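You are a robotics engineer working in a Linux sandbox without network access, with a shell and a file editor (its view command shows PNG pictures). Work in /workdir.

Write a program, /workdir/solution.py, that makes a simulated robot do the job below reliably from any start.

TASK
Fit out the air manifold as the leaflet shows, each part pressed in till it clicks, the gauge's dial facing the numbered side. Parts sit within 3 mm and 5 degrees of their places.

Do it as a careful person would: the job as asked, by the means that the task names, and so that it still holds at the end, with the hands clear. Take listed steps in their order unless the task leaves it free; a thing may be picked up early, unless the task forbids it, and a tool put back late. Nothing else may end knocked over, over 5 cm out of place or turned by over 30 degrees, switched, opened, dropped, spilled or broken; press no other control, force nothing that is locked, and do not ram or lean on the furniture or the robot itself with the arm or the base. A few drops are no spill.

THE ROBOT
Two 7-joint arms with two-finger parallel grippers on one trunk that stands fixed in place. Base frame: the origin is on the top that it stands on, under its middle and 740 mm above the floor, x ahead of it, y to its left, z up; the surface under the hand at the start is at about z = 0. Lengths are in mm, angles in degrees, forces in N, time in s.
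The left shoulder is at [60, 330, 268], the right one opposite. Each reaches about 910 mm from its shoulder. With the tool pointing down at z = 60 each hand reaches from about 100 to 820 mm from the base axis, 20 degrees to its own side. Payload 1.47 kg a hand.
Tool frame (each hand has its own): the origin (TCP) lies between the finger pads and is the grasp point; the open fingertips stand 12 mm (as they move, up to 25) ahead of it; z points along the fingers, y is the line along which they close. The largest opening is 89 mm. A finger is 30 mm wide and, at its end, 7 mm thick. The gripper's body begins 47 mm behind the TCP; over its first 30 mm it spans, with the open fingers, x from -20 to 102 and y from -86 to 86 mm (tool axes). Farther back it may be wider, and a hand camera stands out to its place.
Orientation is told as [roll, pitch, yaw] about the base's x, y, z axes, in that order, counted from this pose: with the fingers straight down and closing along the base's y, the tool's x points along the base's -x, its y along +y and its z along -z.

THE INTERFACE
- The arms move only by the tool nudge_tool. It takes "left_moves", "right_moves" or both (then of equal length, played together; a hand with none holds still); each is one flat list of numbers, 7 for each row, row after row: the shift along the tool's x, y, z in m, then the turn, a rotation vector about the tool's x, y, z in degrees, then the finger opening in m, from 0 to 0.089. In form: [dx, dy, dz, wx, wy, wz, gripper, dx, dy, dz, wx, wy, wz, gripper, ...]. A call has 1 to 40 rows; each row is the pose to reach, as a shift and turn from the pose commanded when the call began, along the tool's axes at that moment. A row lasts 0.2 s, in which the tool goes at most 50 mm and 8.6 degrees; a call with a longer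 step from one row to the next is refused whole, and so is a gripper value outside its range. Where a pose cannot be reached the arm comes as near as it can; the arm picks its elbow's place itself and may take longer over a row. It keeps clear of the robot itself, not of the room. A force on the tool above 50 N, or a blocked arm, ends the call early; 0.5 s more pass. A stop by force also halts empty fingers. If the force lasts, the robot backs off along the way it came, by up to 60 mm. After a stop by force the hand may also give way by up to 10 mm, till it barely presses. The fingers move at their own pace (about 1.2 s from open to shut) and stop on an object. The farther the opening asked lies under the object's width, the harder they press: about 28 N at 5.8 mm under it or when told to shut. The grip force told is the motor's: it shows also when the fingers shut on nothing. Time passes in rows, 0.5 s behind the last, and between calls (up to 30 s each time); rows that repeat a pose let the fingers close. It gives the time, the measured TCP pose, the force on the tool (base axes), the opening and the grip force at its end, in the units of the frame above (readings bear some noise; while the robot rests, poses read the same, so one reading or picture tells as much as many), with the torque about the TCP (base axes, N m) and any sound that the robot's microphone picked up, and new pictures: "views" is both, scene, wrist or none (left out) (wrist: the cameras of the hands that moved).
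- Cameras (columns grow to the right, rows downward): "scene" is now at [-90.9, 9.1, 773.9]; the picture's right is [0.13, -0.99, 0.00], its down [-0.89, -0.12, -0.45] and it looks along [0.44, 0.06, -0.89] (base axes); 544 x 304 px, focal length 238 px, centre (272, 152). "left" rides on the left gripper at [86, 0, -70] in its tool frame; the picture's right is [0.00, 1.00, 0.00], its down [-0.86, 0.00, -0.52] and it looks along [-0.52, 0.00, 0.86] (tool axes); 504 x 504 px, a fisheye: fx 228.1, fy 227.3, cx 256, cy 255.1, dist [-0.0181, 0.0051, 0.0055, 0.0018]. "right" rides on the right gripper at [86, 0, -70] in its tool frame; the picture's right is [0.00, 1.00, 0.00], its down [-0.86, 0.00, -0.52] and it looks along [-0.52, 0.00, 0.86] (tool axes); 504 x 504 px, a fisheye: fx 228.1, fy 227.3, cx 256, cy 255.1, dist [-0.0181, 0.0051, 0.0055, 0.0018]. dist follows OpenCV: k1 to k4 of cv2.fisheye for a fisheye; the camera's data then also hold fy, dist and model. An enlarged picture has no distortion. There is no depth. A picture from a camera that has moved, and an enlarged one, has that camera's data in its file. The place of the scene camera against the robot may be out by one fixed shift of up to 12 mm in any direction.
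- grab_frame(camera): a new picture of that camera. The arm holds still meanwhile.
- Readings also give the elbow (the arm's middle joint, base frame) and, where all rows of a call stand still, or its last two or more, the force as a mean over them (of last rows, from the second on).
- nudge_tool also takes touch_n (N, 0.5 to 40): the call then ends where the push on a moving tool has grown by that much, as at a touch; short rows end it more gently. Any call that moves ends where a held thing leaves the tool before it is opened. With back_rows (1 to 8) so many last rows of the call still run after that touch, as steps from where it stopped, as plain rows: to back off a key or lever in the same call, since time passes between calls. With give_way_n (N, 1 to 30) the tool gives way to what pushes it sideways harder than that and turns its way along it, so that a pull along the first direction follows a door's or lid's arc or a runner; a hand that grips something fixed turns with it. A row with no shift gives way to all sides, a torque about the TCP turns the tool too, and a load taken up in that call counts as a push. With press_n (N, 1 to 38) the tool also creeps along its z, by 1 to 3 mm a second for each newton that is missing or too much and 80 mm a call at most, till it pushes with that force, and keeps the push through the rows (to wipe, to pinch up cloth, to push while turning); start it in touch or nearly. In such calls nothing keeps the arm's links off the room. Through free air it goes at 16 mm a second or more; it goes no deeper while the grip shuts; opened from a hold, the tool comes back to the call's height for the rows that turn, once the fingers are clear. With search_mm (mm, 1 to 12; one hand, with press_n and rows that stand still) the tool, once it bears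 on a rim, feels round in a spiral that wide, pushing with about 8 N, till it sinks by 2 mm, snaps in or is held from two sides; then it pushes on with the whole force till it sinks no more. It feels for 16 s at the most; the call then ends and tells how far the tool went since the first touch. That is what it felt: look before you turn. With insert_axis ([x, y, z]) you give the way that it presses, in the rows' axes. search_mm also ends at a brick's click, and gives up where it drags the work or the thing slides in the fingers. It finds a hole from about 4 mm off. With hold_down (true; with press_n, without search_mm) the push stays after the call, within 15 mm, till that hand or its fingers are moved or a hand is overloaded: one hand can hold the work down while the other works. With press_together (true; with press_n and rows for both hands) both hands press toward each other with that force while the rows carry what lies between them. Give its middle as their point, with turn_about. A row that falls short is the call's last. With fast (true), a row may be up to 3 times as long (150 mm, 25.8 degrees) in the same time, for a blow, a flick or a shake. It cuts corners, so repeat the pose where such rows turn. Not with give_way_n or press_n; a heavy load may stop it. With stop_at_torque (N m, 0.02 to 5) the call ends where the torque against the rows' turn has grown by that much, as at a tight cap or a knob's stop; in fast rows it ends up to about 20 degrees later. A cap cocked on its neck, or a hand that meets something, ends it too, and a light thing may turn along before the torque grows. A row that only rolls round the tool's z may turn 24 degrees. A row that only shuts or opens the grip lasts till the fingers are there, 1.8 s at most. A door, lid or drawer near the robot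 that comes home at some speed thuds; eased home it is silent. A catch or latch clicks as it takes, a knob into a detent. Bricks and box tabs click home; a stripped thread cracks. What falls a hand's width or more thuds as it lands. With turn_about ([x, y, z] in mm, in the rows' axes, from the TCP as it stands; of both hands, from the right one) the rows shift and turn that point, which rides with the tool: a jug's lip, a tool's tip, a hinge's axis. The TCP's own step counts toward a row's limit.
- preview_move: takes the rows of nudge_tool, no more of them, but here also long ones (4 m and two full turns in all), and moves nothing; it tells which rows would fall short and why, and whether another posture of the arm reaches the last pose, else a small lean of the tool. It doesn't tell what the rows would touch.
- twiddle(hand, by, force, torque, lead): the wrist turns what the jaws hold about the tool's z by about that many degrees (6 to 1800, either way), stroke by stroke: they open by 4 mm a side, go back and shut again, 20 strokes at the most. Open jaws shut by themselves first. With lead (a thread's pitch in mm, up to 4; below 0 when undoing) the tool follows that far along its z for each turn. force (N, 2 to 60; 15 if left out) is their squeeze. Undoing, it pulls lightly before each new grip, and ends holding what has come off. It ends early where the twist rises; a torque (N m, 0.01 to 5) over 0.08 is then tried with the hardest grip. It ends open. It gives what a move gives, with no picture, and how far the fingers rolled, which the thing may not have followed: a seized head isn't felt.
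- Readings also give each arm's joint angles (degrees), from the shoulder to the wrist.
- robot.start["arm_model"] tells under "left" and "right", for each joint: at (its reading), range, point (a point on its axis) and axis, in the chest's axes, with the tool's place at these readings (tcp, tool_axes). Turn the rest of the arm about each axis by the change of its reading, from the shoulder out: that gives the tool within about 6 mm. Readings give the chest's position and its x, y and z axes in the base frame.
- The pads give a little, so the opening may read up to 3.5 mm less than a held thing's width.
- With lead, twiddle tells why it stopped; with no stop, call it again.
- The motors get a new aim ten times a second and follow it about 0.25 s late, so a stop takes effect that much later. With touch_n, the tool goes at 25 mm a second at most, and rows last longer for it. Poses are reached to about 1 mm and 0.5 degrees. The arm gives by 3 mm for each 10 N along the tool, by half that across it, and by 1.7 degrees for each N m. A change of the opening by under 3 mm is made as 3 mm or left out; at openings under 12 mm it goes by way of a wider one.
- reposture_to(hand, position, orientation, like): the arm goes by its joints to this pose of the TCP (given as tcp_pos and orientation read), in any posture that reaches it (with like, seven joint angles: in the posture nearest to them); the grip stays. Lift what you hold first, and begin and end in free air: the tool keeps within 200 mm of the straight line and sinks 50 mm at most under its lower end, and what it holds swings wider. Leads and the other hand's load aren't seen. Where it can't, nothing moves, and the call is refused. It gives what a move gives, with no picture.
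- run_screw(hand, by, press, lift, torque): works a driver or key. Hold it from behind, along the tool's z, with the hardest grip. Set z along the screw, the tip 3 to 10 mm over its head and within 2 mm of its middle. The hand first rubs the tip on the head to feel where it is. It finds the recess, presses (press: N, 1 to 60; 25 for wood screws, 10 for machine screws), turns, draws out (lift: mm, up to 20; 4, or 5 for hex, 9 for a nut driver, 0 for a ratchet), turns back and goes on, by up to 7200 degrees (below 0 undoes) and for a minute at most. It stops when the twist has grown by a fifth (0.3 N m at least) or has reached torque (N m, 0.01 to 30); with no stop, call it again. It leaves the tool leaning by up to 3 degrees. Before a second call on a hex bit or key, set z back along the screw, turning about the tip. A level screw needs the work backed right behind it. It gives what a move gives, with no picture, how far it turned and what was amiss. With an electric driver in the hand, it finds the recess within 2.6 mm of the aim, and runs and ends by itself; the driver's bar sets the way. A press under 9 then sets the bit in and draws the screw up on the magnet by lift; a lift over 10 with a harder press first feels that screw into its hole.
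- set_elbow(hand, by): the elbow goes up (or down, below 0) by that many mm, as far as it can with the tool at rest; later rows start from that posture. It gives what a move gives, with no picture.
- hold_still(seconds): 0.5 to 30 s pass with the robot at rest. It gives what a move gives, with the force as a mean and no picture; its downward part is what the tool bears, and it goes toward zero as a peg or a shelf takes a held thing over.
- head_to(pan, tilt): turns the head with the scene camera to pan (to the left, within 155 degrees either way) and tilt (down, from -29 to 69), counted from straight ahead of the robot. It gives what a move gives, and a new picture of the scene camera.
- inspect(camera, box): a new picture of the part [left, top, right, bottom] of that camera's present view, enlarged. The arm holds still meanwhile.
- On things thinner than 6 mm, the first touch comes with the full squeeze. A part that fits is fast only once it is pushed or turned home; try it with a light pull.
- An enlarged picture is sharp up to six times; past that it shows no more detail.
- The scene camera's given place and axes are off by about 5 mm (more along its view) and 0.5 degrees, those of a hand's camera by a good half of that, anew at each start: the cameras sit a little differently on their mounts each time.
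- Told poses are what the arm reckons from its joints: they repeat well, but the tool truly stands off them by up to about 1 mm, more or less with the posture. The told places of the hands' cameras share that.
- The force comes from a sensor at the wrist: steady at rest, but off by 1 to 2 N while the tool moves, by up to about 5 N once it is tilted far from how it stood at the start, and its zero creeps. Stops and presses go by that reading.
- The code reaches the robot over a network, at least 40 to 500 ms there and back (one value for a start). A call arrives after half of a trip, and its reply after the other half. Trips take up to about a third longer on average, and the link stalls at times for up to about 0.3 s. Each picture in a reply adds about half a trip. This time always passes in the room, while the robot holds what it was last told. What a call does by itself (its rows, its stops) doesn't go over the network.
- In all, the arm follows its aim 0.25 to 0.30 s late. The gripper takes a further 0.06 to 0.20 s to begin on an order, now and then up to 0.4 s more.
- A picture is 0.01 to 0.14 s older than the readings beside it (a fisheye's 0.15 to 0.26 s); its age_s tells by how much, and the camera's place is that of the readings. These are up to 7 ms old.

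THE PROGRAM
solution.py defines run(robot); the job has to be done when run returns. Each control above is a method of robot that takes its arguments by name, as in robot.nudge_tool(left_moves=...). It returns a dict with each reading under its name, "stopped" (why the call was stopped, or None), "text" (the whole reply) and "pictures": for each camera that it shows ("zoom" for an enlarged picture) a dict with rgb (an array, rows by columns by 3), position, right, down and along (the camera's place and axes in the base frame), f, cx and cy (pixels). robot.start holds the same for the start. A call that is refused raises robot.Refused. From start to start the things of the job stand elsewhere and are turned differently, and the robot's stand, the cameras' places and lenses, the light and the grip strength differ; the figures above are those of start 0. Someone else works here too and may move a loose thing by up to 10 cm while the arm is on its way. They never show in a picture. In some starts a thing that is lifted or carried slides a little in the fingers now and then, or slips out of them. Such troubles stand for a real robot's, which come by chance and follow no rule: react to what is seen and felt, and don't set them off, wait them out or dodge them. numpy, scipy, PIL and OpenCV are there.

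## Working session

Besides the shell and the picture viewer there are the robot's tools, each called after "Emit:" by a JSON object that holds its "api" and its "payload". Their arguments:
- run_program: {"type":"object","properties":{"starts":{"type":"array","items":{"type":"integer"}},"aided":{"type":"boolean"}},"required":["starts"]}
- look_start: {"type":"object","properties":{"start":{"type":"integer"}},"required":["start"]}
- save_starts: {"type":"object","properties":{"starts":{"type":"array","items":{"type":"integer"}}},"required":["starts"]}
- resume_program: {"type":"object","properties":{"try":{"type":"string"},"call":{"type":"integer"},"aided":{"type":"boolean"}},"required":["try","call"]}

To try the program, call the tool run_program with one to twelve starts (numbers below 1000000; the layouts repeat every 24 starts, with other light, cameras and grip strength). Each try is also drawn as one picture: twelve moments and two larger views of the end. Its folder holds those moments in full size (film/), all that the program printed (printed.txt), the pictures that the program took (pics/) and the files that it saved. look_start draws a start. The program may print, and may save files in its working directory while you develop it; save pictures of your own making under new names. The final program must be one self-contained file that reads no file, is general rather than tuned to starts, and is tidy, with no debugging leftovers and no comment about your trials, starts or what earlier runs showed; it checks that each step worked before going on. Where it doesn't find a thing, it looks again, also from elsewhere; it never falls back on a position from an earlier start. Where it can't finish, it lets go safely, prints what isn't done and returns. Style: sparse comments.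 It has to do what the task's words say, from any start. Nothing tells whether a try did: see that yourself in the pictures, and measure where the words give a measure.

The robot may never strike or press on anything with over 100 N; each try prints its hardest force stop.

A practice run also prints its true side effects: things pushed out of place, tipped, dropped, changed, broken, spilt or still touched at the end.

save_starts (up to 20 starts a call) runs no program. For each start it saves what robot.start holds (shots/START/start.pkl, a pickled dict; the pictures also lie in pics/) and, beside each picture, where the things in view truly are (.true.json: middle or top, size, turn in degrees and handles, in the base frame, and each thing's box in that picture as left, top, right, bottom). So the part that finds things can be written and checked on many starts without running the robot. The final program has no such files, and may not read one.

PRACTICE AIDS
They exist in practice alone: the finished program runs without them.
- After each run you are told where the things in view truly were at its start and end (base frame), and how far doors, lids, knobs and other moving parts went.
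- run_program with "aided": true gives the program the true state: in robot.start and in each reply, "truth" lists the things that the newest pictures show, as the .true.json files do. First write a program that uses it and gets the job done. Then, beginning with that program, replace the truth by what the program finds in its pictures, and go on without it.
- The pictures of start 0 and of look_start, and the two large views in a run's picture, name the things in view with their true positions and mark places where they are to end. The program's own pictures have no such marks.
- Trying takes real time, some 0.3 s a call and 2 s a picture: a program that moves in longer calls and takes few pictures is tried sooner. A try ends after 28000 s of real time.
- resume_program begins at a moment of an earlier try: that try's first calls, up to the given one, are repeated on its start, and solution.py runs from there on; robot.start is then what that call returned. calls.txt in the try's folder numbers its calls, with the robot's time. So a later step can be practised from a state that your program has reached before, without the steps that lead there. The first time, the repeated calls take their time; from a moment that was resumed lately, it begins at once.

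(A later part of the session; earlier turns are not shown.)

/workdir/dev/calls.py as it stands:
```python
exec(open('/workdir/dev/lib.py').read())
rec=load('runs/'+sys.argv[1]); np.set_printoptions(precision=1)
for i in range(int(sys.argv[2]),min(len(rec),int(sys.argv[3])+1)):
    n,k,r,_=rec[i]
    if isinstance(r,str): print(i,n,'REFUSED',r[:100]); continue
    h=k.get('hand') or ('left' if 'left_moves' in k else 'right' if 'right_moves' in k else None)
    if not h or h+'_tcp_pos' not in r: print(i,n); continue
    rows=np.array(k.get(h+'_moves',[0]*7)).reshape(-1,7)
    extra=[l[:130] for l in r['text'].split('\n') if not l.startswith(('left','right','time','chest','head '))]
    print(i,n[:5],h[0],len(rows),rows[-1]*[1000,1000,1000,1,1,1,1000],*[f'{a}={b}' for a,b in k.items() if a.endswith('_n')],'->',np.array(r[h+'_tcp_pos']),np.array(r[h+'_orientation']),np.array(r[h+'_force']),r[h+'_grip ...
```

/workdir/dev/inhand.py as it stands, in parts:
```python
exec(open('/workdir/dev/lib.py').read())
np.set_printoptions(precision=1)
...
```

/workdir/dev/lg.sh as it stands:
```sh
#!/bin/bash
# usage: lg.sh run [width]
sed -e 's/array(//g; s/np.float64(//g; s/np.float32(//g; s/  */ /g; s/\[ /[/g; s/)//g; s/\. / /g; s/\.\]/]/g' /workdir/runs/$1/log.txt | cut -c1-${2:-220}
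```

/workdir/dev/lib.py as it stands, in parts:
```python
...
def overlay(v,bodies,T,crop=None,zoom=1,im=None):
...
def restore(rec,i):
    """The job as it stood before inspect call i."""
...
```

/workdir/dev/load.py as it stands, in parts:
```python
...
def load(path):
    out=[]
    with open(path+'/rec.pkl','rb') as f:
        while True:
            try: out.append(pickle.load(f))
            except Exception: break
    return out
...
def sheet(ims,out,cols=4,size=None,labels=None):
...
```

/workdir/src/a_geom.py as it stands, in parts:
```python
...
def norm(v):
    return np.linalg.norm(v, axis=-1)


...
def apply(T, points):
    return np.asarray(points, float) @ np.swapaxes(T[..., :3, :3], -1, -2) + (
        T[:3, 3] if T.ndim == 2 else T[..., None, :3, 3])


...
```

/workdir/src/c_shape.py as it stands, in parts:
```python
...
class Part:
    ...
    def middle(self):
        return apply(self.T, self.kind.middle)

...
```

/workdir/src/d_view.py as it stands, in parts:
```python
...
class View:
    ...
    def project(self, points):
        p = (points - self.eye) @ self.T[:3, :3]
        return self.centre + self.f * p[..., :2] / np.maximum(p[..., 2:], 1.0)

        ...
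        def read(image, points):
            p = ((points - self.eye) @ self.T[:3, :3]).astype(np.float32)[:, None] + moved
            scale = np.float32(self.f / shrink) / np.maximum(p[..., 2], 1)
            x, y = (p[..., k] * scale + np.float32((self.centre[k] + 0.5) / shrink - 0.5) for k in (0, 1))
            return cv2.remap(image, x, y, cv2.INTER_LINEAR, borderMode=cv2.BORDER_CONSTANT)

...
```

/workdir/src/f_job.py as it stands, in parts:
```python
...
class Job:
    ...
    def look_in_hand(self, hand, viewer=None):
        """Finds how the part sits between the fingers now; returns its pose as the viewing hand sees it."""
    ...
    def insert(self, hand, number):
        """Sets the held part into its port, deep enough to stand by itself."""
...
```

```bash
cd /workdir && dev/lg.sh 020_start8 190 | grep -v '^calib' | tail -n +3
```

```text
cards [([592., -506., 85], 192.0, ([607., 96., 85], 218.0, ([655., 687., 83], 214.0]
survey [('blue ', 425.0, -49.0, 0.73, ('gauge', 168.0, -101.0, 0.73, ('blue ', 154.0, 185.0, 0.7, ('blue ', 126.0, -69.0, 0.7, ('large', 414.0, 27.0, 0.69, ('orang', 435.0, -151.0, 0.68, ('s
prepared 191 156.2 66
== large cartridge 1 191 156.2 66
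examine large cartridge [('large', [414.6, 26.6, 11.4], 0.93, 0.76, 0]
grasp right head 2.0 38.1 -1.7
second [414.5 26.5 11.1] [-0.1 -0.1 -0.2] 0.71 0.1
 down -0.08401257088657134 [0.2 0.1 -0.1] [0.2 0.3 0.1]
 take large cartridge 28.1 27.9 [-0.1 0.2 0.3]
port 1 [0 0.3 0.3] 0.01 0.87
in hand large cartridge [-0.7 1 0 ] [-0.1 0 0.1] 0.79 [58 55 36 58 7 36 11 36 3]
 insert (0, 0 depth 2.1 of 11.5 [-0.1 0.3] [0.3 0.5] [-0.1 -0.6 0.2]
 press 13 [317.6 154 68.7] [0.4 -1 10.4] False
 eased [0.1 0.1 -0.1] [-0.3 -0.8 5.9]
 insert (1.2, 0 depth 2.4 of 11.5 [-0.1 -0.1] [0 0.3] [-0.3 0.1 0.4]
 press 13 [316.5 155.7 73.6] [-0.2 -0.1 10.6] False
 eased [0.3 -2 -0.8] [-0.9 -1.8 4.5]
 insert (-1.2, 0 depth 4.3 of 11.5 [-0.1 -0.4] [-0.4 0.1] [-0.5 -0.4 0.7]
 press 13 [316.4 153.4 72.4] [-0.1 -0.8 11.2] False
 eased [0.2 -0.9 -2.6] [0.5 -0.4 3 ]
 insert (0, 1.2 depth 2.1 of 11.5 [-1 -0] [0.1 1.1] [-0.7 -0.4 -0.4]
 press 13 [316.7 156.4 73.5] [-1.7 1.2 9.9] False
 eased [-0.4 -2.5 -1.2] [-0.9 -1 5.1]
 insert (0, -1.2 depth 4.4 of 11.5 [0.1 -0.3] [0.5 -0.6] [0.3 -0.6 0.1]
 press 13 [316.3 155 72.3] [0.5 -1.1 10.9] False
 eased [0 -2.3 -2.5] [2.7 1.4 1.1]
 insert (2.6, 0 depth 3.0 of 11.5 [-0.1 0.2] [-0.3 0.1] [-0.3 -0.4 0.4]
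 press 13 [315.8 157.7 73 ] [0.1 0.4 9.5] False
 eased [0.2 -2 -0.8] [0.9 0 3.1]
 insert (-2.6, 0 depth 6.5 of 11.5 [-0.1 -0 ] [-0.8 0.4] [-0.4 -1.1 -0.2]
 press 13 [316 152.4 68.1] [-0.3 -2.3 12.6] False
 eased [0.1 0.1 0 ] [-1.1 -3.3 7 ]
TROUBLE the large cartridge does not go into port 1
in hand large cartridge [-0.8 -0.2 -2.7] [0.5 15.3 -0.1] 0.78 [14 16 12 16 48 48 30 28 26]
examine large cartridge [('large', [401.9, 51.8, 11.2], 0.97, 0.75, 0]
grasp right head 3.5 38.1 0.9
second [401.9 51.9 10.8] [0 0 -0.4] 0.76 0.1
 down -0.1611973105433928 [0.2 0.3 -0.2] [0.1 0.2 0.2]
 take large cartridge 28.1 27.9 [0 0.2 0.3]
STOP 151 reposture_to stopped (right hand: the held thing left the tool; the commanded pose is now the measured one
SOUND 151 heard: thud
TROUBLE the large cartridge slipped out of the right hand
survey [('blue ', 425.0, -49.0, 0.73, ('gauge', 168.0, -101.0, 0.73, ('blue ', 154.0, 185.0, 0.7, ('blue ', 126.0, -69.0, 0.7, ('orang', 435.0, -151.0, 0.68, ('small', 438.0, 288.0, 0.67, ('
examine large cartridge [('large', [162.8, 7.5, 9.8], 0.78, 0.68, 1]
grasp right head 2.0 38.1 0.8
second [162.9 7.3 11.2] [0.1 -0.3 1.4] 0.68 0.1
 down 0.32290843539527975 [0.2 -0.4 0.3] [0.3 0.1 -0.6]
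 take large cartridge 28.1 27.9 [0.3 0.1 -0.3]
port 1 [-2.3 -1 0.4] 0.69 0.83
in hand large cartridge [-0.6 0.8 -0.2] [0 0.2 0.1] 0.77 [55 53 57 57 54 52 57 52 23]
 insert (0, 0 depth 11.5 of 11.5 [0.5 0.6] [0.2 -0.4] [2.3 0.6 -0.3]
 top [-1.5 0.7 1.4] [0.1 0.2 0.5] False
 press 34 [314.4 158 71.3] [-0.7 -5 31.8] True
 eased [-0.8 -3.3 0.5] [0.2 1.5 2.8]
HOME large cartridge 1 True 0.2 [-2.2 -2.4]
== large cartridge 2 456 394.1 188
examine large cartridge [('large', [86.5, 161.8, 9.2], 0.81, 0.72, 0]
grasp right move 24.5 38.1 -1.5
second [86.8 161.8 12 ] [0.3 0 2.8] 0.65 0.1
 down 0.3977530777964471 [0.2 0 0.4] [0.1 0.1 -0.2]
 take large cartridge 28.1 27.6 [0.1 0 -0.1]
in hand large cartridge [0.1 -0.1 0.6] [0 0.1 0 ] 0.81 [60 59 60 60 59 48 60 44 15]
examine large cartridge [('large', [402.8, 15.1, 10.1], 0.78, 0.72, 0]
grasp right head 1.2 38.1 -2.4
second [402.7 15.1 11.2] [-0 -0 1.1] 0.75 0.1
 down 0.4383144707733185 [0.1 0.4 0.4] [0.3 0.2 -0.2]
 take large cartridge 28.1 27.9 [0.5 0.2 -0.1]
port 2 [0.1 -0.3 -0.1] -0.07 0.77
in hand large cartridge [0.1 0.8 0.2] [-0 0.1 0 ] 0.79 [57 55 55 58 9 6 10 11 3]
 insert (0, 0 depth 10.8 of 11.5 [-0.4 0.3] [-0.1 -0.1] [0.3 0.6 -1 ]
 top [0.3 0.1 1.5] [0.2 -0.3 1.1] False
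 press 34 [316 117.1 71.4] [-1.3 -2.8 28.9] True
 eased [-1.4 -2.1 0.3] [2.1 2 3.7]
HOME large cartridge 2 True 0.3 [-1 -1.8]
== small cartridge 3 546 481.0 233
examine small cartridge [('small', [437.7, 286.6, 8.9], 0.91, 0.79, 0, ('small', [408.2, 263.6, 11.3], 0.29, 0.3, 1]
grasp left head 0.0 33.6 -3.7
second [437.6 286.7 10.5] [-0.1 0.1 1.6] 0.69 0.7
 down -0.03789651790863871 [0.1 0.5 -0 ] [-0.2 -0.5 -0.1]
 take small cartridge 23.6 16.8 [-0.2 -0.4 0.2]
TROUBLE the small cartridge is not between the fingers
examine small cartridge [('small', [407.9, 271.5, 11.6], 0.26, 0.29, 3]
examine small cartridge [('large', [401.9, 267.5, 12.9], 0.73, 0.65, 85, ('small', [471.5, 341.5, 11.4], 0.4, 0.22, 175, ('large', [472.1, 337.4, 27.4], 0.4, 0.22, 177]
TROUBLE the small cartridge is not where it was seen
examine small cartridge [('small', [155.3, 123.9, 9.5], 0.77, 0.66, 0]
grasp right head 3.2 33.6 -0.3
second [155.4 123.9 11 ] [0 0 1.5] 0.71 0.1
 down -0.10322468605088772 [0.3 0.3 -0.1] [0.2 -0.1 -0.4]
 take small cartridge 23.6 23.7 [0.5 -0.2 -0.2]
port 3 [-0.2 -0 -0 ] 0.05 0.86
in hand small cartridge [0.3 0.8 -0 ] [0 -0 -0.1] 0.82 [60 51 62 62 12 11 13 9 10]
 insert (0, 0 depth 11.0 of 11.5 [0.2 0.4] [-0 -0.2] [0.9 -0.2 -0.7]
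 top [0.3 0.4 1.5] [0.2 -0.4 0.8] False
 press 34 [315.6 78 71.2] [-1.3 -2.2 29.7] True
 eased [-1.8 -3.1 0.5] [0.8 1.4 2.7]
HOME small cartridge 3 True 0.1 [-1.4 -1.9]
== large cartridge 4 632 571.1 277
examine large cartridge [('small', [402.2, 269.8, 11.1], 0.33, 0.38, 1]
examine large cartridge [('large', [400.7, 267.1, 13 ], 0.76, 0.69, 85]
grasp right move 19.8 38.1 17.4
second [400.7 267.2 13.4] [-0 0 0.4] 0.68 85.2
 down 0.01342426040348572 [-0.3 0 0 ] [0.2 0.1 -0.3]
 take large cartridge 28.1 27.6 [0.2 -0.1 0 ]
in hand large cartridge [-0.4 -0.7 0.4] [0 0.8 -0 ] 0.77 [44 51 26 52 45 52 52 55 53]
examine large cartridge [('small', [417.3, 74.1, 11.4], 0.36, 0.35, 2]
examine large cartridge [('large', [414.6, 75.6, 12.4], 0.69, 0.66, 83, ('small', [405.6, 129.9, 11.6], 0.53, 0.32, 177, ('large', [410.3, 126.2, 28.1], 0.45, 0.28, 178]
grasp right stem 0.0 34.8 -3.7
second [414.6 75.9 13.3] [0 0.2 0.9] 0.66 83.0
 down 0.22075055171597407 [-0.1 0.3 0.2] [0.4 -0.2 -0.1]
 take large cartridge 24.8 24.3 [0.4 -0.1 0 ]
in hand large cartridge [-0.2 -0.3 0.5] [0 0.3 -0.1] 0.69 [46 47 46 48 46 47 46 22 22]
meet [342.8 75.9 158.9] [0.6 0 -0.8] [-0.4 -0.8 -0.4] (-0.225029496761176, np.int64(322
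taker large cartridge [-0 -0.6 -0.3] [-0 -0.1 0.3] 0.7 [48 48 49 48 36 48 28 48 49]
 in -0.324893168338129 [0.4 -0.4 -0.3] [-0.6 1.2 2.1]
 take large cartridge 28.1 27.6 [-0.7 1.7 3 ]
port 4 [0.3 -0.2 0.6] 0.08 0.91
in hand large cartridge [-0.3 -1 0 ] [0.1 -0.1 0 ] 0.78 [55 24 57 57 55 19 8 21 5]
 insert (0, 0 depth 11.7 of 11.5 [0.1 0.4] [0.4 -0.4] [0.6 -0.9 0 ]
 top [-0.4 -0.6 2 ] [-1.1 -0.5 2 ] False
 press 34 [314.8 35.8 71.9] [-2 0.5 31.4] True
 eased [-4.3 4.4 1.1] [0 -0.7 -0.1]
HOME large cartridge 4 True 0.8 [-4.8 3.6]
== small cartridge 5 756 691.4 337
examine small cartridge [('small', [220.3, 477.4, 10 ], 0.53, 0.49, 2]
examine small cartridge [('small', [220.8, 477.6, 24.3], 0.95, 0.52, 175, ('small', [279.2, 540.2, 11.8], 0.62, 0.37, 175, ('small', [217.7, 530.9, 10.7], 0.55, 0.37, 179]
grasp left stem 0.0 30.3 -1.2
second [220.7 477.4 20.9] [-0 -0.2 -3.4] 0.37 175.3
TROUBLE the small cartridge has moved
examine small cartridge [('small', [221., 478., 10], 0.57, 0.42, 1]
examine small cartridge [('large', [220.2, 478.3, 25.1], 0.79, 0.52, 177, ('small', [212.6, 531.2, 11.8], 0.52, 0.35, 176, ('small', [229.2, 527.9, 26.7], 0.5, 0.29, 177]
TROUBLE the small cartridge is not where it was seen
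examine small cartridge [('small', [347.8, -308.9, 10.9], 0.23, 0.35, 4]
examine small cartridge [('large', [352.7, -312.2, 12 ], 0.79, 0.76, 178]
TROUBLE the small cartridge is not where it was seen
survey [('blue ', 425.0, -49.0, 0.73, ('gauge', 168.0, -101.0, 0.73, ('blue ', 154.0, 185.0, 0.7, ('blue ', 126.0, -69.0, 0.7, ('orang', 435.0, -151.0, 0.68, ('large', 353.0, -312.0, 0.67, (
examine small cartridge [('small', [352.6, -306.4, 11 ], 0.23, 0.33, 3]
examine small cartridge [('large', [351.9, -312.3, 12.3], 0.79, 0.72, 179, ('small', [350.9, -312.1, 28 ], 0.65, 0.4, 178]
TROUBLE the small cartridge is not where it was seen
examine small cartridge []
examine small cartridge [('large', [352.5, -378.2, 12.2], 0.77, 0.74, 179, ('small', [354.7, -378.2, 27 ], 0.69, 0.45, 177]
grasp right stem 0.3 30.3 -3.2
second [355 -378.3 26.5] [-0.4 -0.1 -0.4] 0.33 177.3
 down 0.005943619993379375 [-0.4 0.2 -0 ] [0.6 0 -0.1]
 take small cartridge 20.3 15.9 [0.6 0.1 -0.1]
in hand small cartridge [-5.6 1.4 -1 ] [-0.1 0.1 -0 ] 0.27 [0 2 5 1 -6 -5 -4 -5 -3]
meet [280 64.9 150.1] [0 1 -0] [-0 -1 0] (3.2899482848298733, np.int64(136
taker small cartridge [-3.9 1.8 6.6] [0 -0.1 -0 ] 0.24 [1 0 2 -1 -3 -4 -1 -4 -3]
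 in 0.10515469697657051 [0.4 0.1 0.4] [-0.3 1.3 1.9]
 take small cartridge 23.6 17.1 [-2.4 1.4 3.3]
TROUBLE the small cartridge is not between the fingers
in hand small cartridge [-9.5 -0.5 6.3] [-0 0.2 0 ] 0.36 [9 12 -1 5 -5 -4 -6 -3 -5]
TROUBLE there is no bare spot for the small cartridge
in hand small cartridge [0.1 0 -0 ] [0 0.2 -0 ] 0.36 [5 7 0 15 -8 -4 -5 -7 -6]
TROUBLE there is no bare spot for the small cartridge
in hand small cartridge [0 -0 0.1] [0 0.2 -0 ] 0.36 [3 1 1 15 -8 -5 -6 -11 -5]
TROUBLE there is no bare spot for the small cartridge
in hand small cartridge [-0 -0 0.2] [0 0.2 0 ] 0.37 [-1 0 1 16 -9 -5 -11 -6 -10]
TROUBLE there is no bare spot for the small cartridge
in hand small cartridge [-0 0 0] [-0 0.2 0 ] 0.37 [1 2 0 16 -10 -12 -5 -6 -10]
TROUBLE there is no bare spot for the small cartridge
in hand small cartridge [-0 0 0] [0 0.1 -0 ] 0.37 [1 1 -1 17 -6 -5 -11 -6 -9]
TROUBLE there is no bare spot for the small cartridge
Traceback (most recent call last:
 File "solution.py", line 1887, in run
 log('==',kind.name,n,round(time.time(-t,rec.last['time'],rec.n; job.fit(kind,n
 ~~~~~~~^^^^^^^^
 File "solution.py", line 1833, in fit
 raise trouble or Trouble(f"no hold on the {kind.name} would do"
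 File "solution.py", line 1829, in fit
 self.advance(kind, number
 ~~~~~~~~~~~~^^^^^^^^^^^^^^
 File "solution.py", line 1807, in advance
 self.put_down(hand, number
 ~~~~~~~~~~~~~^^^^^^^^^^^^^^
 File "solution.py", line 1708, in put_down
 raise Trouble(f"there is no bare spot for the {kind.name}"
<run_path>.Trouble: there is no bare spot for the small cartridge

end 942 819.4 394
```

```bash
cd /workdir && cat dev/load.py; cat > /tmp/v.py <<'E'
exec(open('/workdir/dev/lib.py').read())
rec=load('runs/020_start8')
idx=[i for i,r in enumerate(rec) if r[0]=='inspect' and i>230]
print(idx)
ims=[]
for i in idx:
    if i>335 or i<245:
        job,hand,v=restore(rec,i)
        im=cv2.resize(v.rgb,(330,330),interpolation=cv2.INTER_AREA); cv2.putText(im,str(i),(5,20),0,0.7,(255,0,0),2); ims.append(im)
sheet(ims[:24],6)
E
python3 /tmp/v.py; python3 - <<'E'
import sys; sys.path.insert(0,'/workdir/dev')
from load import *
rec=load('runs/016_start8')
for t in rec[0][2]['truth'][:40]: print({k:v for k,v in t.items() if k not in('box',)})
E
```

```text
import pickle, cv2, numpy as np, glob, sys
import os
if os.path.exists('/tmp/a.png'): os.remove('/tmp/a.png')
np.set_printoptions(precision=2,suppress=True,linewidth=200)
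def load(path):
    out=[]
    with open(path+'/rec.pkl','rb') as f:
        while True:
            try: out.append(pickle.load(f))
            except Exception: break
    return out
def dec(r):
    if isinstance(r,dict):
        for p in r['pictures'].values():
            if 'rgb' not in p: p['rgb']=cv2.imdecode(p['png'],cv2.IMREAD_UNCHANGED)
    return r
def src(g,extra=()):
    for f in sorted(glob.glob('/workdir/src/*.py'))+list(extra):
        exec(compile(open(f).read(),f,'exec'),g)
def sheet(ims,out,cols=4,size=None,labels=None):
    if size: ims=[cv2.resize(i,(int(i.shape[1]*size),int(i.shape[0]*size)),interpolation=cv2.INTER_AREA if size<1 else cv2.INTER_LINEAR) for i in ims]
    h=max(i.shape[0] for i in ims); w=max(i.shape[1] for i in ims); rows=(len(ims)+cols-1)//cols
    M=np.zeros((rows*h,cols*w,3),np.uint8)
    for k,i in enumerate(ims):
        if i.ndim==2: i=np.dstack([i]*3)
        i=np.ascontiguousarray(i.astype(np.uint8))
        if labels: i=i.copy(); cv2.putText(i,str(labels[k]),(3,12),0,0.42,(255,255,0),1)
        M[k//cols*h:k//cols*h+i.shape[0],k%cols*w:k%cols*w+i.shape[1]]=i
    cv2.imwrite(out,M[...,::-1])
[237, 241, 248, 252, 256, 263, 264, 279, 283, 288, 297, 301, 306, 312, 323, 324, 340, 344, 346, 349, 352, 354, 356, 358, 362, 364, 366, 370, 375, 383, 389, 390, 391, 392, 393, 394]
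{'name': 'red manifold block', 'centre': [316.0, 81.0, 19.0], 'size': [209.0, 72.0, 38.0], 'yaw': -91.0, 'tilt': 0, 'foot_top_z': [0.0, 38.0]}
{'name': 'large brass cartridge', 'centre': [162.0, 8.0, 12.0], 'size': [28.0, 28.0, 23.0], 'yaw': -18.0, 'tilt': 0, 'foot_top_z': [0.0, 23.0]}
{'name': 'blue release collet', 'centre': [124.0, -69.0, 9.0], 'size': [24.0, 24.0, 17.0], 'yaw': 161.0, 'tilt': 0, 'foot_top_z': [0.0, 17.0]}
{'name': 'large brass cartridge', 'centre': [86.0, 162.0, 12.0], 'size': [28.0, 28.0, 23.0], 'yaw': -127.0, 'tilt': 0, 'foot_top_z': [0.0, 23.0]}
{'name': 'blue release collet', 'centre': [152.0, 184.0, 9.0], 'size': [24.0, 24.0, 17.0], 'yaw': 108.0, 'tilt': 0, 'foot_top_z': [0.0, 17.0]}
{'name': 'small brass cartridge', 'centre': [436.0, 286.0, 12.0], 'size': [24.0, 24.0, 23.0], 'yaw': 16.0, 'tilt': 0, 'foot_top_z': [0.0, 23.0]}
{'name': 'orange release collet', 'centre': [117.0, 73.0, 9.0], 'size': [19.0, 19.0, 17.0], 'yaw': 107.0, 'tilt': 0, 'foot_top_z': [0.0, 17.0]}
{'name': 'large brass cartridge', 'centre': [414.0, 27.0, 12.0], 'size': [28.0, 28.0, 23.0], 'yaw': -153.0, 'tilt': 0, 'foot_top_z': [0.0, 23.0]}
{'name': 'blue release collet', 'centre': [425.0, -48.0, 9.0], 'size': [24.0, 24.0, 17.0], 'yaw': 115.0, 'tilt': 0, 'foot_top_z': [0.0, 17.0]}
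{'name': 'small brass cartridge', 'centre': [155.0, 124.0, 12.0], 'size': [24.0, 24.0, 23.0], 'yaw': -168.0, 'tilt': 0, 'foot_top_z': [0.0, 23.0]}
{'name': 'orange release collet', 'centre': [435.0, -151.0, 9.0], 'size': [19.0, 19.0, 17.0], 'yaw': -79.0, 'tilt': 0, 'foot_top_z': [0.0, 17.0]}
{'name': 'push-in hose tail', 'centre': [143.0, -240.0, 9.0], 'size': [18.0, 18.0, 51.0], 'yaw': 156.0, 'tilt': 96, 'foot_top_z': [-4.0, 22.0]}
{'name': 'push-in hose tail', 'centre': [266.0, -218.0, 9.0], 'size': [18.0, 18.0, 51.0], 'yaw': 79.0, 'tilt': 96, 'foot_top_z': [-4.0, 22.0]}
{'name': 'yellow blanking stopper', 'centre': [411.0, 141.0, 10.0], 'size': [20.0, 20.0, 42.0], 'yaw': -121.0, 'tilt': 83, 'foot_top_z': [-3.0, 22.0]}
{'name': 'sintered bronze silencer', 'centre': [148.0, 252.0, 8.0], 'size': [18.0, 16.0, 49.0], 'yaw': 18.0, 'tilt': 90, 'foot_top_z': [0.0, 16.0]}
{'name': 'black pressure gauge', 'centre': [166.0, -102.0, 10.0], 'size': [39.0, 20.0, 74.0], 'yaw': 161.0, 'tilt': 90, 'foot_top_z': [0.0, 20.0]}Traceback (most recent call last):
  File "/tmp/v.py", line 10, in <module>
    sheet(ims[:24],6)
    ~~~~~^^^^^^^^^^^^
  File "/workdir/dev/load.py", line 29, in sheet
    cv2.imwrite(out,M[...,::-1])
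    ~~~~~~~~~~~^^^^^^^^^^^^^^^^^
cv2.error: OpenCV(4.12.0) :-1: error: (-5:Bad argument) in function 'imwrite'
> Overload resolution failed:
>  - Expected 'filename' to be a str or path-like object
>  - Expected 'filename' to be a str or path-like object
```

```bash
cd /workdir && sed -i "s/sheet(ims\[:24\],6)/sheet(ims[:18],'\/tmp\/a.png',6)/" /tmp/v.py && python3 /tmp/v.py
```

```text
[237, 241, 248, 252, 256, 263, 264, 279, 283, 288, 297, 301, 306, 312, 323, 324, 340, 344, 346, 349, 352, 354, 356, 358, 362, 364, 366, 370, 375, 383, 389, 390, 391, 392, 393, 394]
```

View /tmp/a.png

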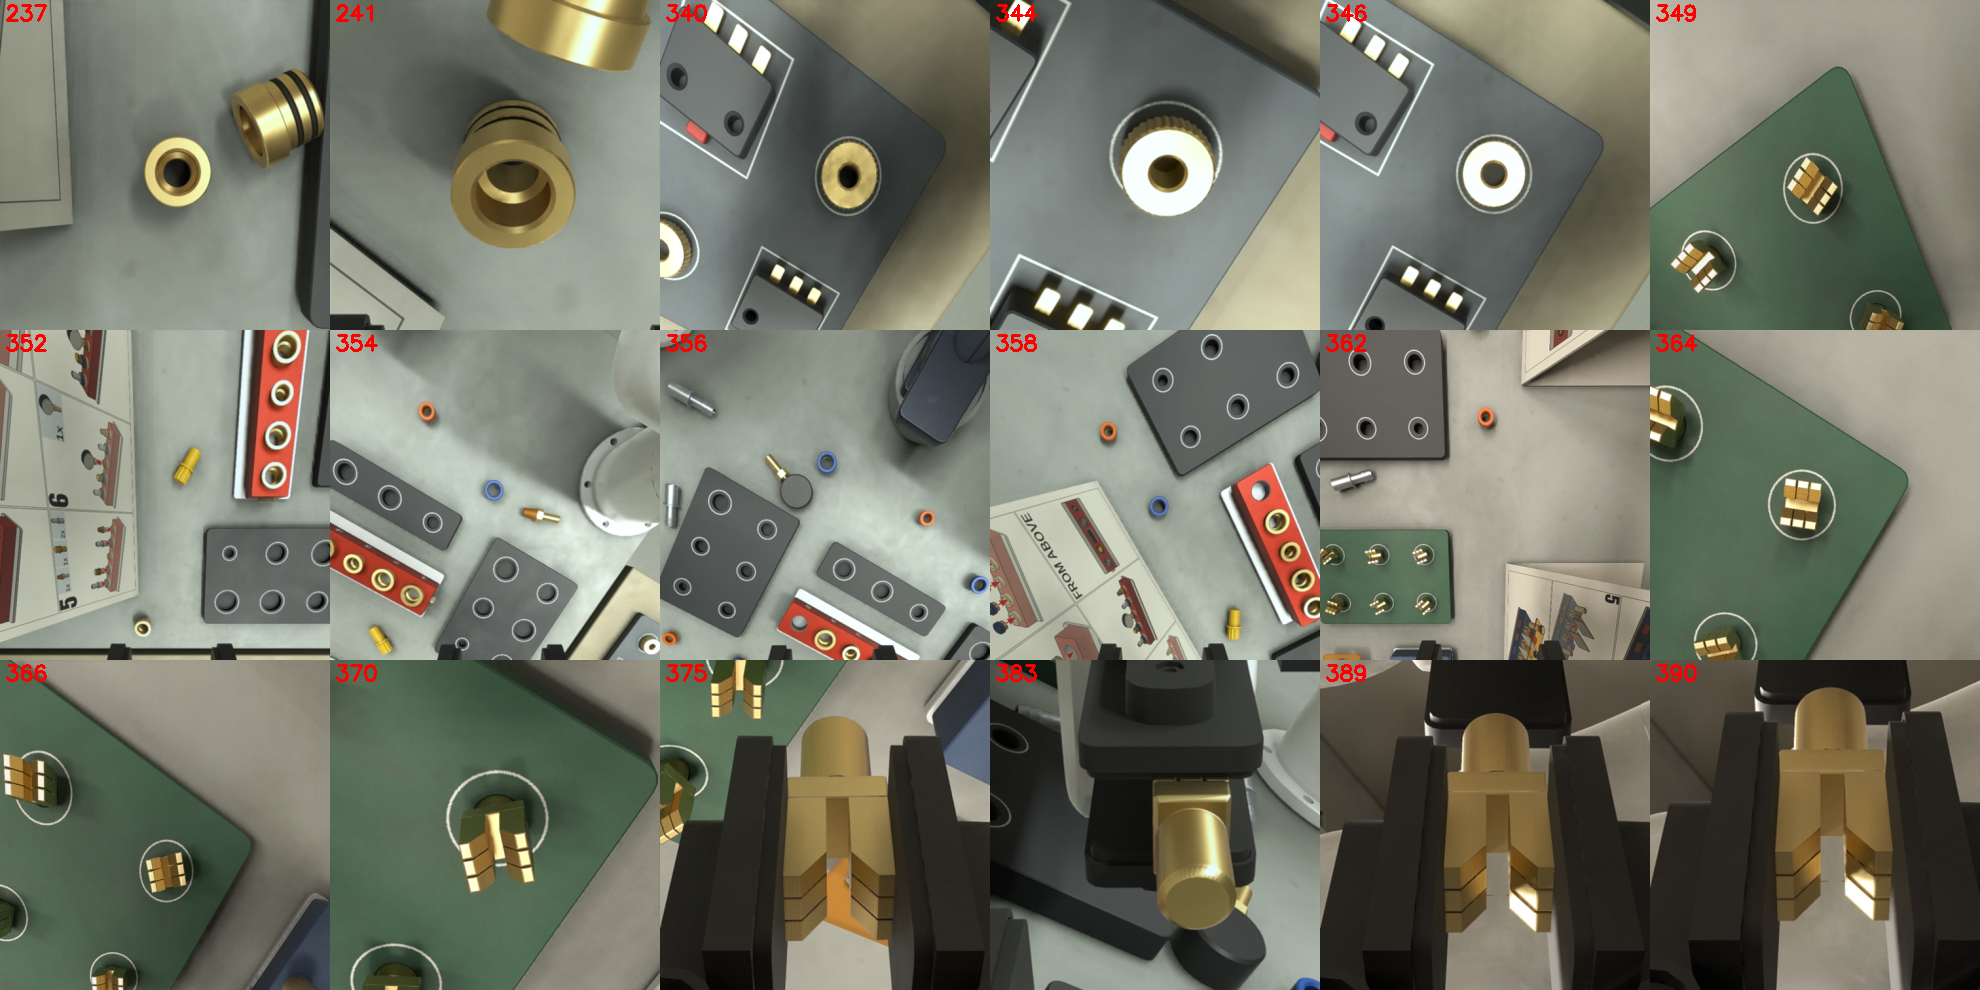

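```bash
cd /workdir; cat > /tmp/v.py <<'E'
exec(open('/workdir/dev/lib.py').read())
rec=load('runs/020_start0')
ims=[]
for i,r in enumerate(rec):
    if r[0]!='inspect': continue
    s=r[3]; loads=[h['load'] for h in s['hands'].values() if h['load']]
    if not loads or not (loads[0][0]=='stopper' or 291<i<331 or 440<i<480): continue
    job,hand,v=restore(rec,i)
    holder=[h for h in job.hands if h.load][0]
    box=r[1]['box']
    c=v.project(apply(holder.T,holder.load.middle()))
    if norm(c-v.rgb.shape[0]/2)>40: continue
    T=holder.look_T=job.look_in_hand(holder,None if holder is hand else hand)
    im=overlay(v,holder.load.kind.bodies,T)
    im=cv2.resize(im,(480,480),interpolation=cv2.INTER_AREA); cv2.putText(im,str(i),(5,20),0,0.7,(255,0,0),2); ims.append(im)
sheet(ims[:12],'/tmp/a.png',4)
E
python3 /tmp/v.py | cut -c1-150
```

```text
in hand orange collet [-7.99 -1.07  7.9 ] [0.05 0.11 0.  ] 0.52 [28 23 27 21 17 15 14 18 17]
in hand hose tail [ 0.97 -0.45 -1.66] [ 0.    0.01 -0.46] 0.53 [28 32 19 28 27 32 19 13 21]
taker hose tail [11.39  1.46  3.88] [-0.    0.24  0.54] 0.39 [15 10  7 12  7  8 10  8 14]
in hand hose tail [ 2.78  0.71 10.6 ] [-0.06  0.03 -0.01] 0.64 [40 36 35 18 34 33 34 33 30]
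in hand stopper [-0.41  1.03  0.41] [-0.02  1.39 -0.23] 0.69 [43 38 42 32 33 45 44 38 42]
taker stopper [-7.45 -1.21 -6.14] [0.01 0.37 0.66] 0.64 [36 38 34 22 16 17 15 25 33]
in hand stopper [7.21 0.95 5.33] [-0.06 -0.29 -0.51] 0.7 [42 43 35 27 40 44 30 30 32]
in hand stopper [0.15 0.49 0.48] [-0.    0.41  0.14] 0.66 [43 34 31 45 27 35 35 31 23]
taker stopper [-3.07 -0.99 -4.01] [-0.    0.19  0.13] 0.56 [32 31 33 29 20 20 14 17 12]
in hand stopper [-2.92  0.54  1.27] [-0.02  0.15 -0.  ] 0.59 [33 29 37 24 30 34 25 36 21]
in hand stopper [ 2.35 -0.41 -0.7 ] [-0.19  0.12  0.03] 0.61 [37 30 39 27 30 29 23 27 31]
in hand stopper [-3.89  0.06  2.7 ] [-0.25  0.09  0.  ] 0.62 [38 36 40 36 38 28 38 34 29]
in hand stopper [ 2.01  0.17 -1.69] [-0.18 16.29  0.03] 0.64 [27 28 25 32 30 24 37 30 25]
in hand stopper [-5.84 -0.04  3.24] [ 0.61 -2.83  0.02] 0.59 [27 33 32 32 32 33 23 32 22]
```

View /tmp/a.png

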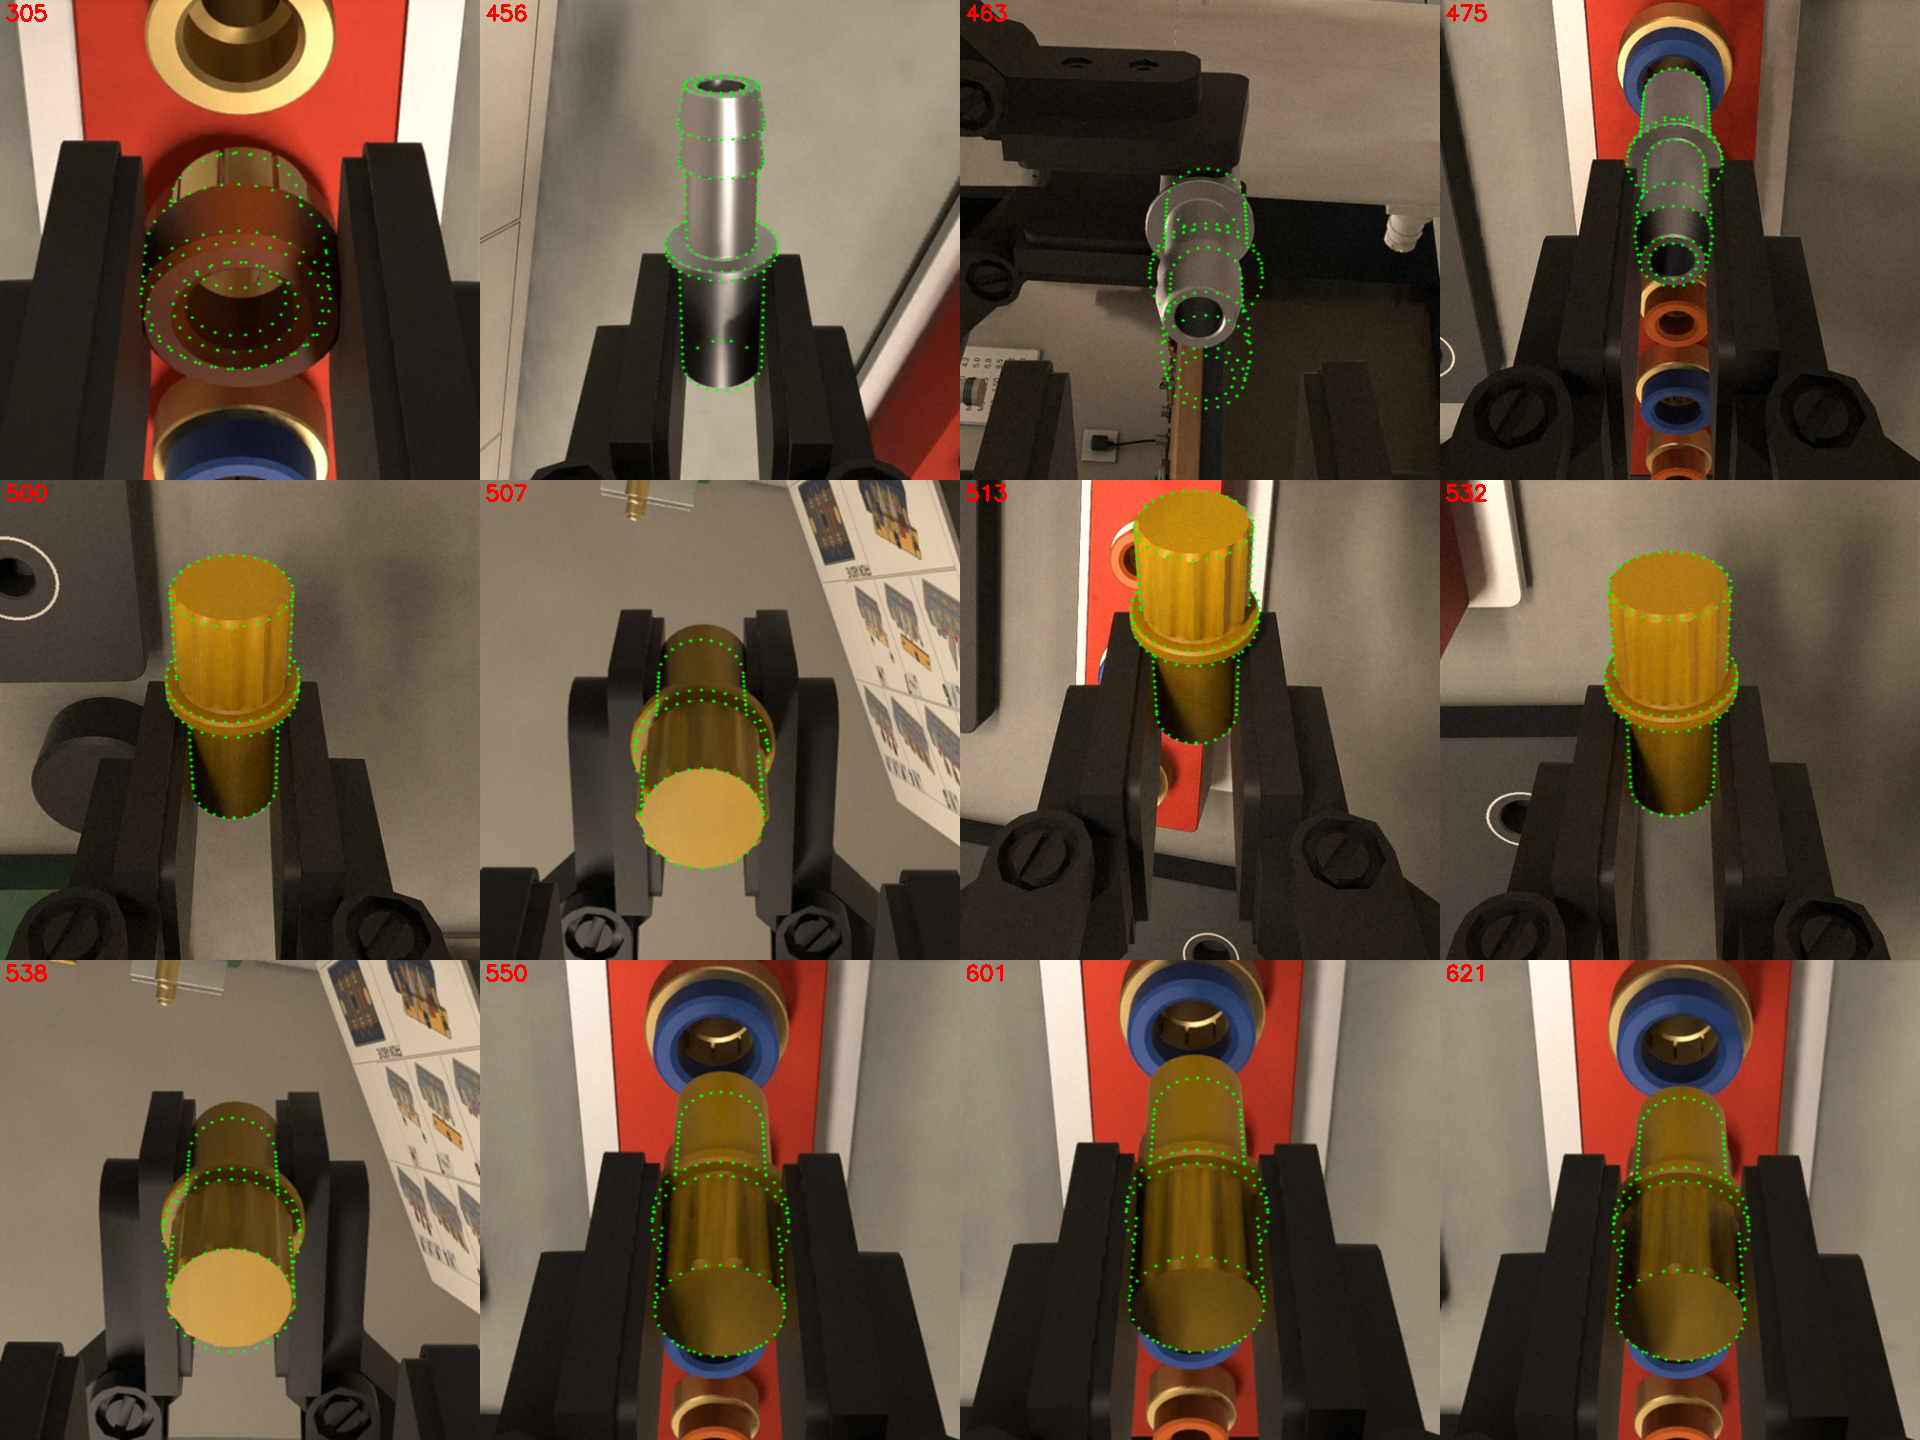

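```bash
cd /workdir && head -5 runs/020_start8/calls.txt; sed -n 74,90p runs/020_start8/calls.txt | cut -c1-110; python3 dev/calls.py 020_start8 74 92 | sed 's/  */ /g; s/stopped in row.*/touch/' | cut -c1-200; tail -1 runs/020_start8/calls.txt | cut -c1-80;  python3 dev/calls.py 020_start0 228 245 | sed 's/  */ /g; s/stopped in row.*/touch/' | cut -c1-200
```

```text
1 2.4 s reposture_to
2 4.3 s reposture_to
3 7.3 s reposture_to
4 8.9 s head_to
5 12.2 s reposture_to
74 177.7 s nudge_tool
75 179.8 s nudge_tool
76 181.8 s nudge_tool
77 183.7 s nudge_tool
78 186.0 s reposture_to
79 187.9 s reposture_to
80 188.3 s preview_move
81 188.7 s inspect
82 189.4 s inspect
83 191.5 s nudge_tool
84 193.2 s nudge_tool
85 195.0 s nudge_tool
86 196.9 s nudge_tool
87 199.0 s nudge_tool
88 200.6 s nudge_tool
89 201.9 s nudge_tool
90 203.2 s nudge_tool
74 nudge r 3 [-0. 0.2 43.9 -0. 0. 0. 38.1] -> [411.8 29.3 54.4] [ -0.1 0. 135. ] [ 0. 0.3 -0.2] 37.5
75 nudge r 6 [ 0. 0. 16.3 0. 0. 0. 38.1] touch_n=5 -> [411.8 29.4 38.3] [ -0.1 0. 135. ] [0.2 0.3 0.1] 37.5
76 nudge r 3 [ 0. 0. 0. 0. 0. 0. 21.1] -> [411.9 29.4 38.6] [ -0.1 0.1 135. ] [-0.1 0.2 0.3] 27.9
77 nudge r 5 [ 0. -0.1 -80. 0. 0. 0. 21.1] -> [411.5 29. 118.3] [ -0.1 0. 134.9] [ 0.1 0.3 -1. ] 27.9
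78 repos r 1 [0 0 0 0 0 0 0] -> [389.1 141.7 180.3] [ -3.5 2.9 -152.2] [ 0.1 -0.1 -0.5] 27.9
79 repos r 1 [0 0 0 0 0 0 0] -> [317.8 153.7 120.9] [ -0.2 0.3 -91. ] [-0.1 0.1 -0.8] 27.9
80 preview_move
81 inspect
82 inspect
83 nudge r 3 [ 1.1 -0.9 32.9 0.1 -0. -0. 21.1] -> [317. 154.7 87.8] [ -0.2 0.2 -91.1] [-0.3 -0.1 -0.6] 27.9
84 nudge r 4 [-0. 0. 5. 0. 0. 0. 21.1] touch_n=6 -> [317.2 154.6 83. ] [ -0.2 0.2 -91.1] [ 0.1 0.1 -0.9] 27.9
85 nudge r 4 [ 0.4 -0.2 4. -0.1 -0.1 -0.1 21.1] touch_n=6 -> [316.9 155.3 78.9] [ -0.2 0.2 -91.1] [ 0.1 0. -0.6] 27.9
86 nudge r 8 [-0.3 0.2 13.4 -0.1 -0.1 -0.1 21.1] touch_n=6 -> [317.3 155.5 74.9] [ -0.2 0.2 -91.1] [-0.1 -0.6 0.2] 27.9 touch
87 nudge r 6 [ 0. 0. 0. 0. 0. 0. 21.1] press_n=13 give_way_n=1.5 -> [317.6 154. 68.7] [ 0.1 0. -91. ] [ 0.4 -1. 10.4] 27.9
88 nudge r 3 [ 0. 0. -5.2 0. 0. 0. 21.1] give_way_n=2 -> [317.7 154.1 68.6] [ -0.1 -0.2 -91. ] [-0.3 -0.8 5.9] 27.9
89 nudge r 2 [ -0.1 -0. -16.3 0. 0. 0. 21.1] -> [316.6 153.2 81.9] [ -0.2 -0.3 -91. ] [-0.2 0.1 -0.8] 27.9
90 nudge r 2 [ 3. 0.4 -6.1 -0.1 0.4 -0. 21.1] -> [317.8 155.9 87.9] [ 0.4 0.2 -91. ] [-0.1 0.1 -0.7] 27.9
91 nudge r 4 [-0. 0. 5. 0. 0. 0. 21.1] touch_n=6 -> [317.7 156.1 83.2] [ 0.3 0.2 -91. ] [-0.2 0.2 -0.6] 27.9
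92 nudge r 4 [ 0.1 -0.7 4.2 0.4 -0.1 -0. 21.1] touch_n=6 -> [317. 156.1 78.5] [ -0.2 0.2 -91. ] [-0.2 0.6 -0.4] 27.9
394 841.3 s inspect
228 nudge l 3 [ 0. 0. 0. 0. 0. 0. 16.5] -> [104.5 -61. 35.7] [ 0. 0.1 104.9] [-0.3 0.2 0.4] 23.5
229 nudge l 5 [ 0.1 0. -80. 0. 0. 0. 16.5] -> [104.2 -60.9 116.1] [ -0.2 -0.1 104.9] [-0.2 0. -0.2] 23.5
230 repos l 1 [0 0 0 0 0 0 0] -> [326.6 151.7 115.4] [ 0.1 -0.1 90. ] [-0.4 -0.2 -0.1] 23.5
231 preview_move
232 inspect
233 inspect
234 nudge l 2 [-0.8 1.5 22.7 -0.1 0.1 0. 16.5] -> [325.1 151.9 92.5] [ 0.1 0.4 90. ] [-0.3 0. 0.1] 23.5
235 nudge l 4 [-0. -0. 5. 0. 0. 0. 16.5] touch_n=6 -> [324.6 151.8 88. ] [ 0.1 0.4 90. ] [-0.3 0.1 0.1] 23.5
236 nudge l 4 [-0. -0.4 4.4 0. -0.2 0.1 16.5] touch_n=6 -> [325.2 151.4 83.8] [ 0.1 0.4 90. ] [-0.2 0.1 0.1] 23.5
237 nudge l 6 [-0.4 0.2 8.7 0. -0.2 0.1 16.5] touch_n=6 -> [325. 151.1 81.7] [ 0.1 -0.1 89.5] [-0.5 -0.2 1. ] 23.5 touch
238 nudge l 6 [ 0. 0. 0. 0. 0. 0. 16.5] press_n=13 give_way_n=1.5 -> [324.9 149.5 79.4] [-0.2 0. 89.4] [ 1.8 -3.3 2.5] 23.5
239 nudge l 2 [ 0. -0. -1.2 0. 0. 0. 16.5] give_way_n=2 -> [324.8 149.8 76.9] [-0.3 0.2 89.4] [ 2.1 -3.7 -0.4] 23.5
240 nudge l 2 [ 0. -0.1 -10.2 0. 0. 0. 16.5] -> [322.1 151.5 85.5] [ 0.1 -0.2 89.5] [-0.1 -0.1 -0.1] 23.5
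241 nudge l 2 [ 0.9 -2.9 -7.1 0. 0.4 -0.4 16.5] -> [325.2 150.5 92.9] [ 0.2 0.4 90.2] [-0.3 0. -0.2] 23.5
242 nudge l 4 [-0. -0. 5. 0. 0. 0. 16.5] touch_n=6 -> [325.3 150.6 88.1] [ 0.2 0.3 90.2] [-0.3 -0.1 0. ] 23.5
243 nudge l 4 [-0. 0.3 4.5 0.1 -0.1 0.3 16.5] touch_n=6 -> [325.5 150.5 83.2] [ 0.2 0.3 89.7] [-0.3 0. 0.2] 23.5
244 nudge l 6 [-0.1 0.5 8.1 0.1 -0.1 -0.2 16.5] touch_n=6 -> [325.3 150.6 81.7] [ 0.3 0.3 89.7] [-0.8 0.1 0.2] 23.5 touch
245 nudge l 6 [ 0. 0. 0. 0. 0. 0. 16.5] press_n=13 give_way_n=1.5 -> [324. 150.9 74.9] [ 0. 0.1 89.8] [ 0.4 -1.2 4.3] 23.5
```

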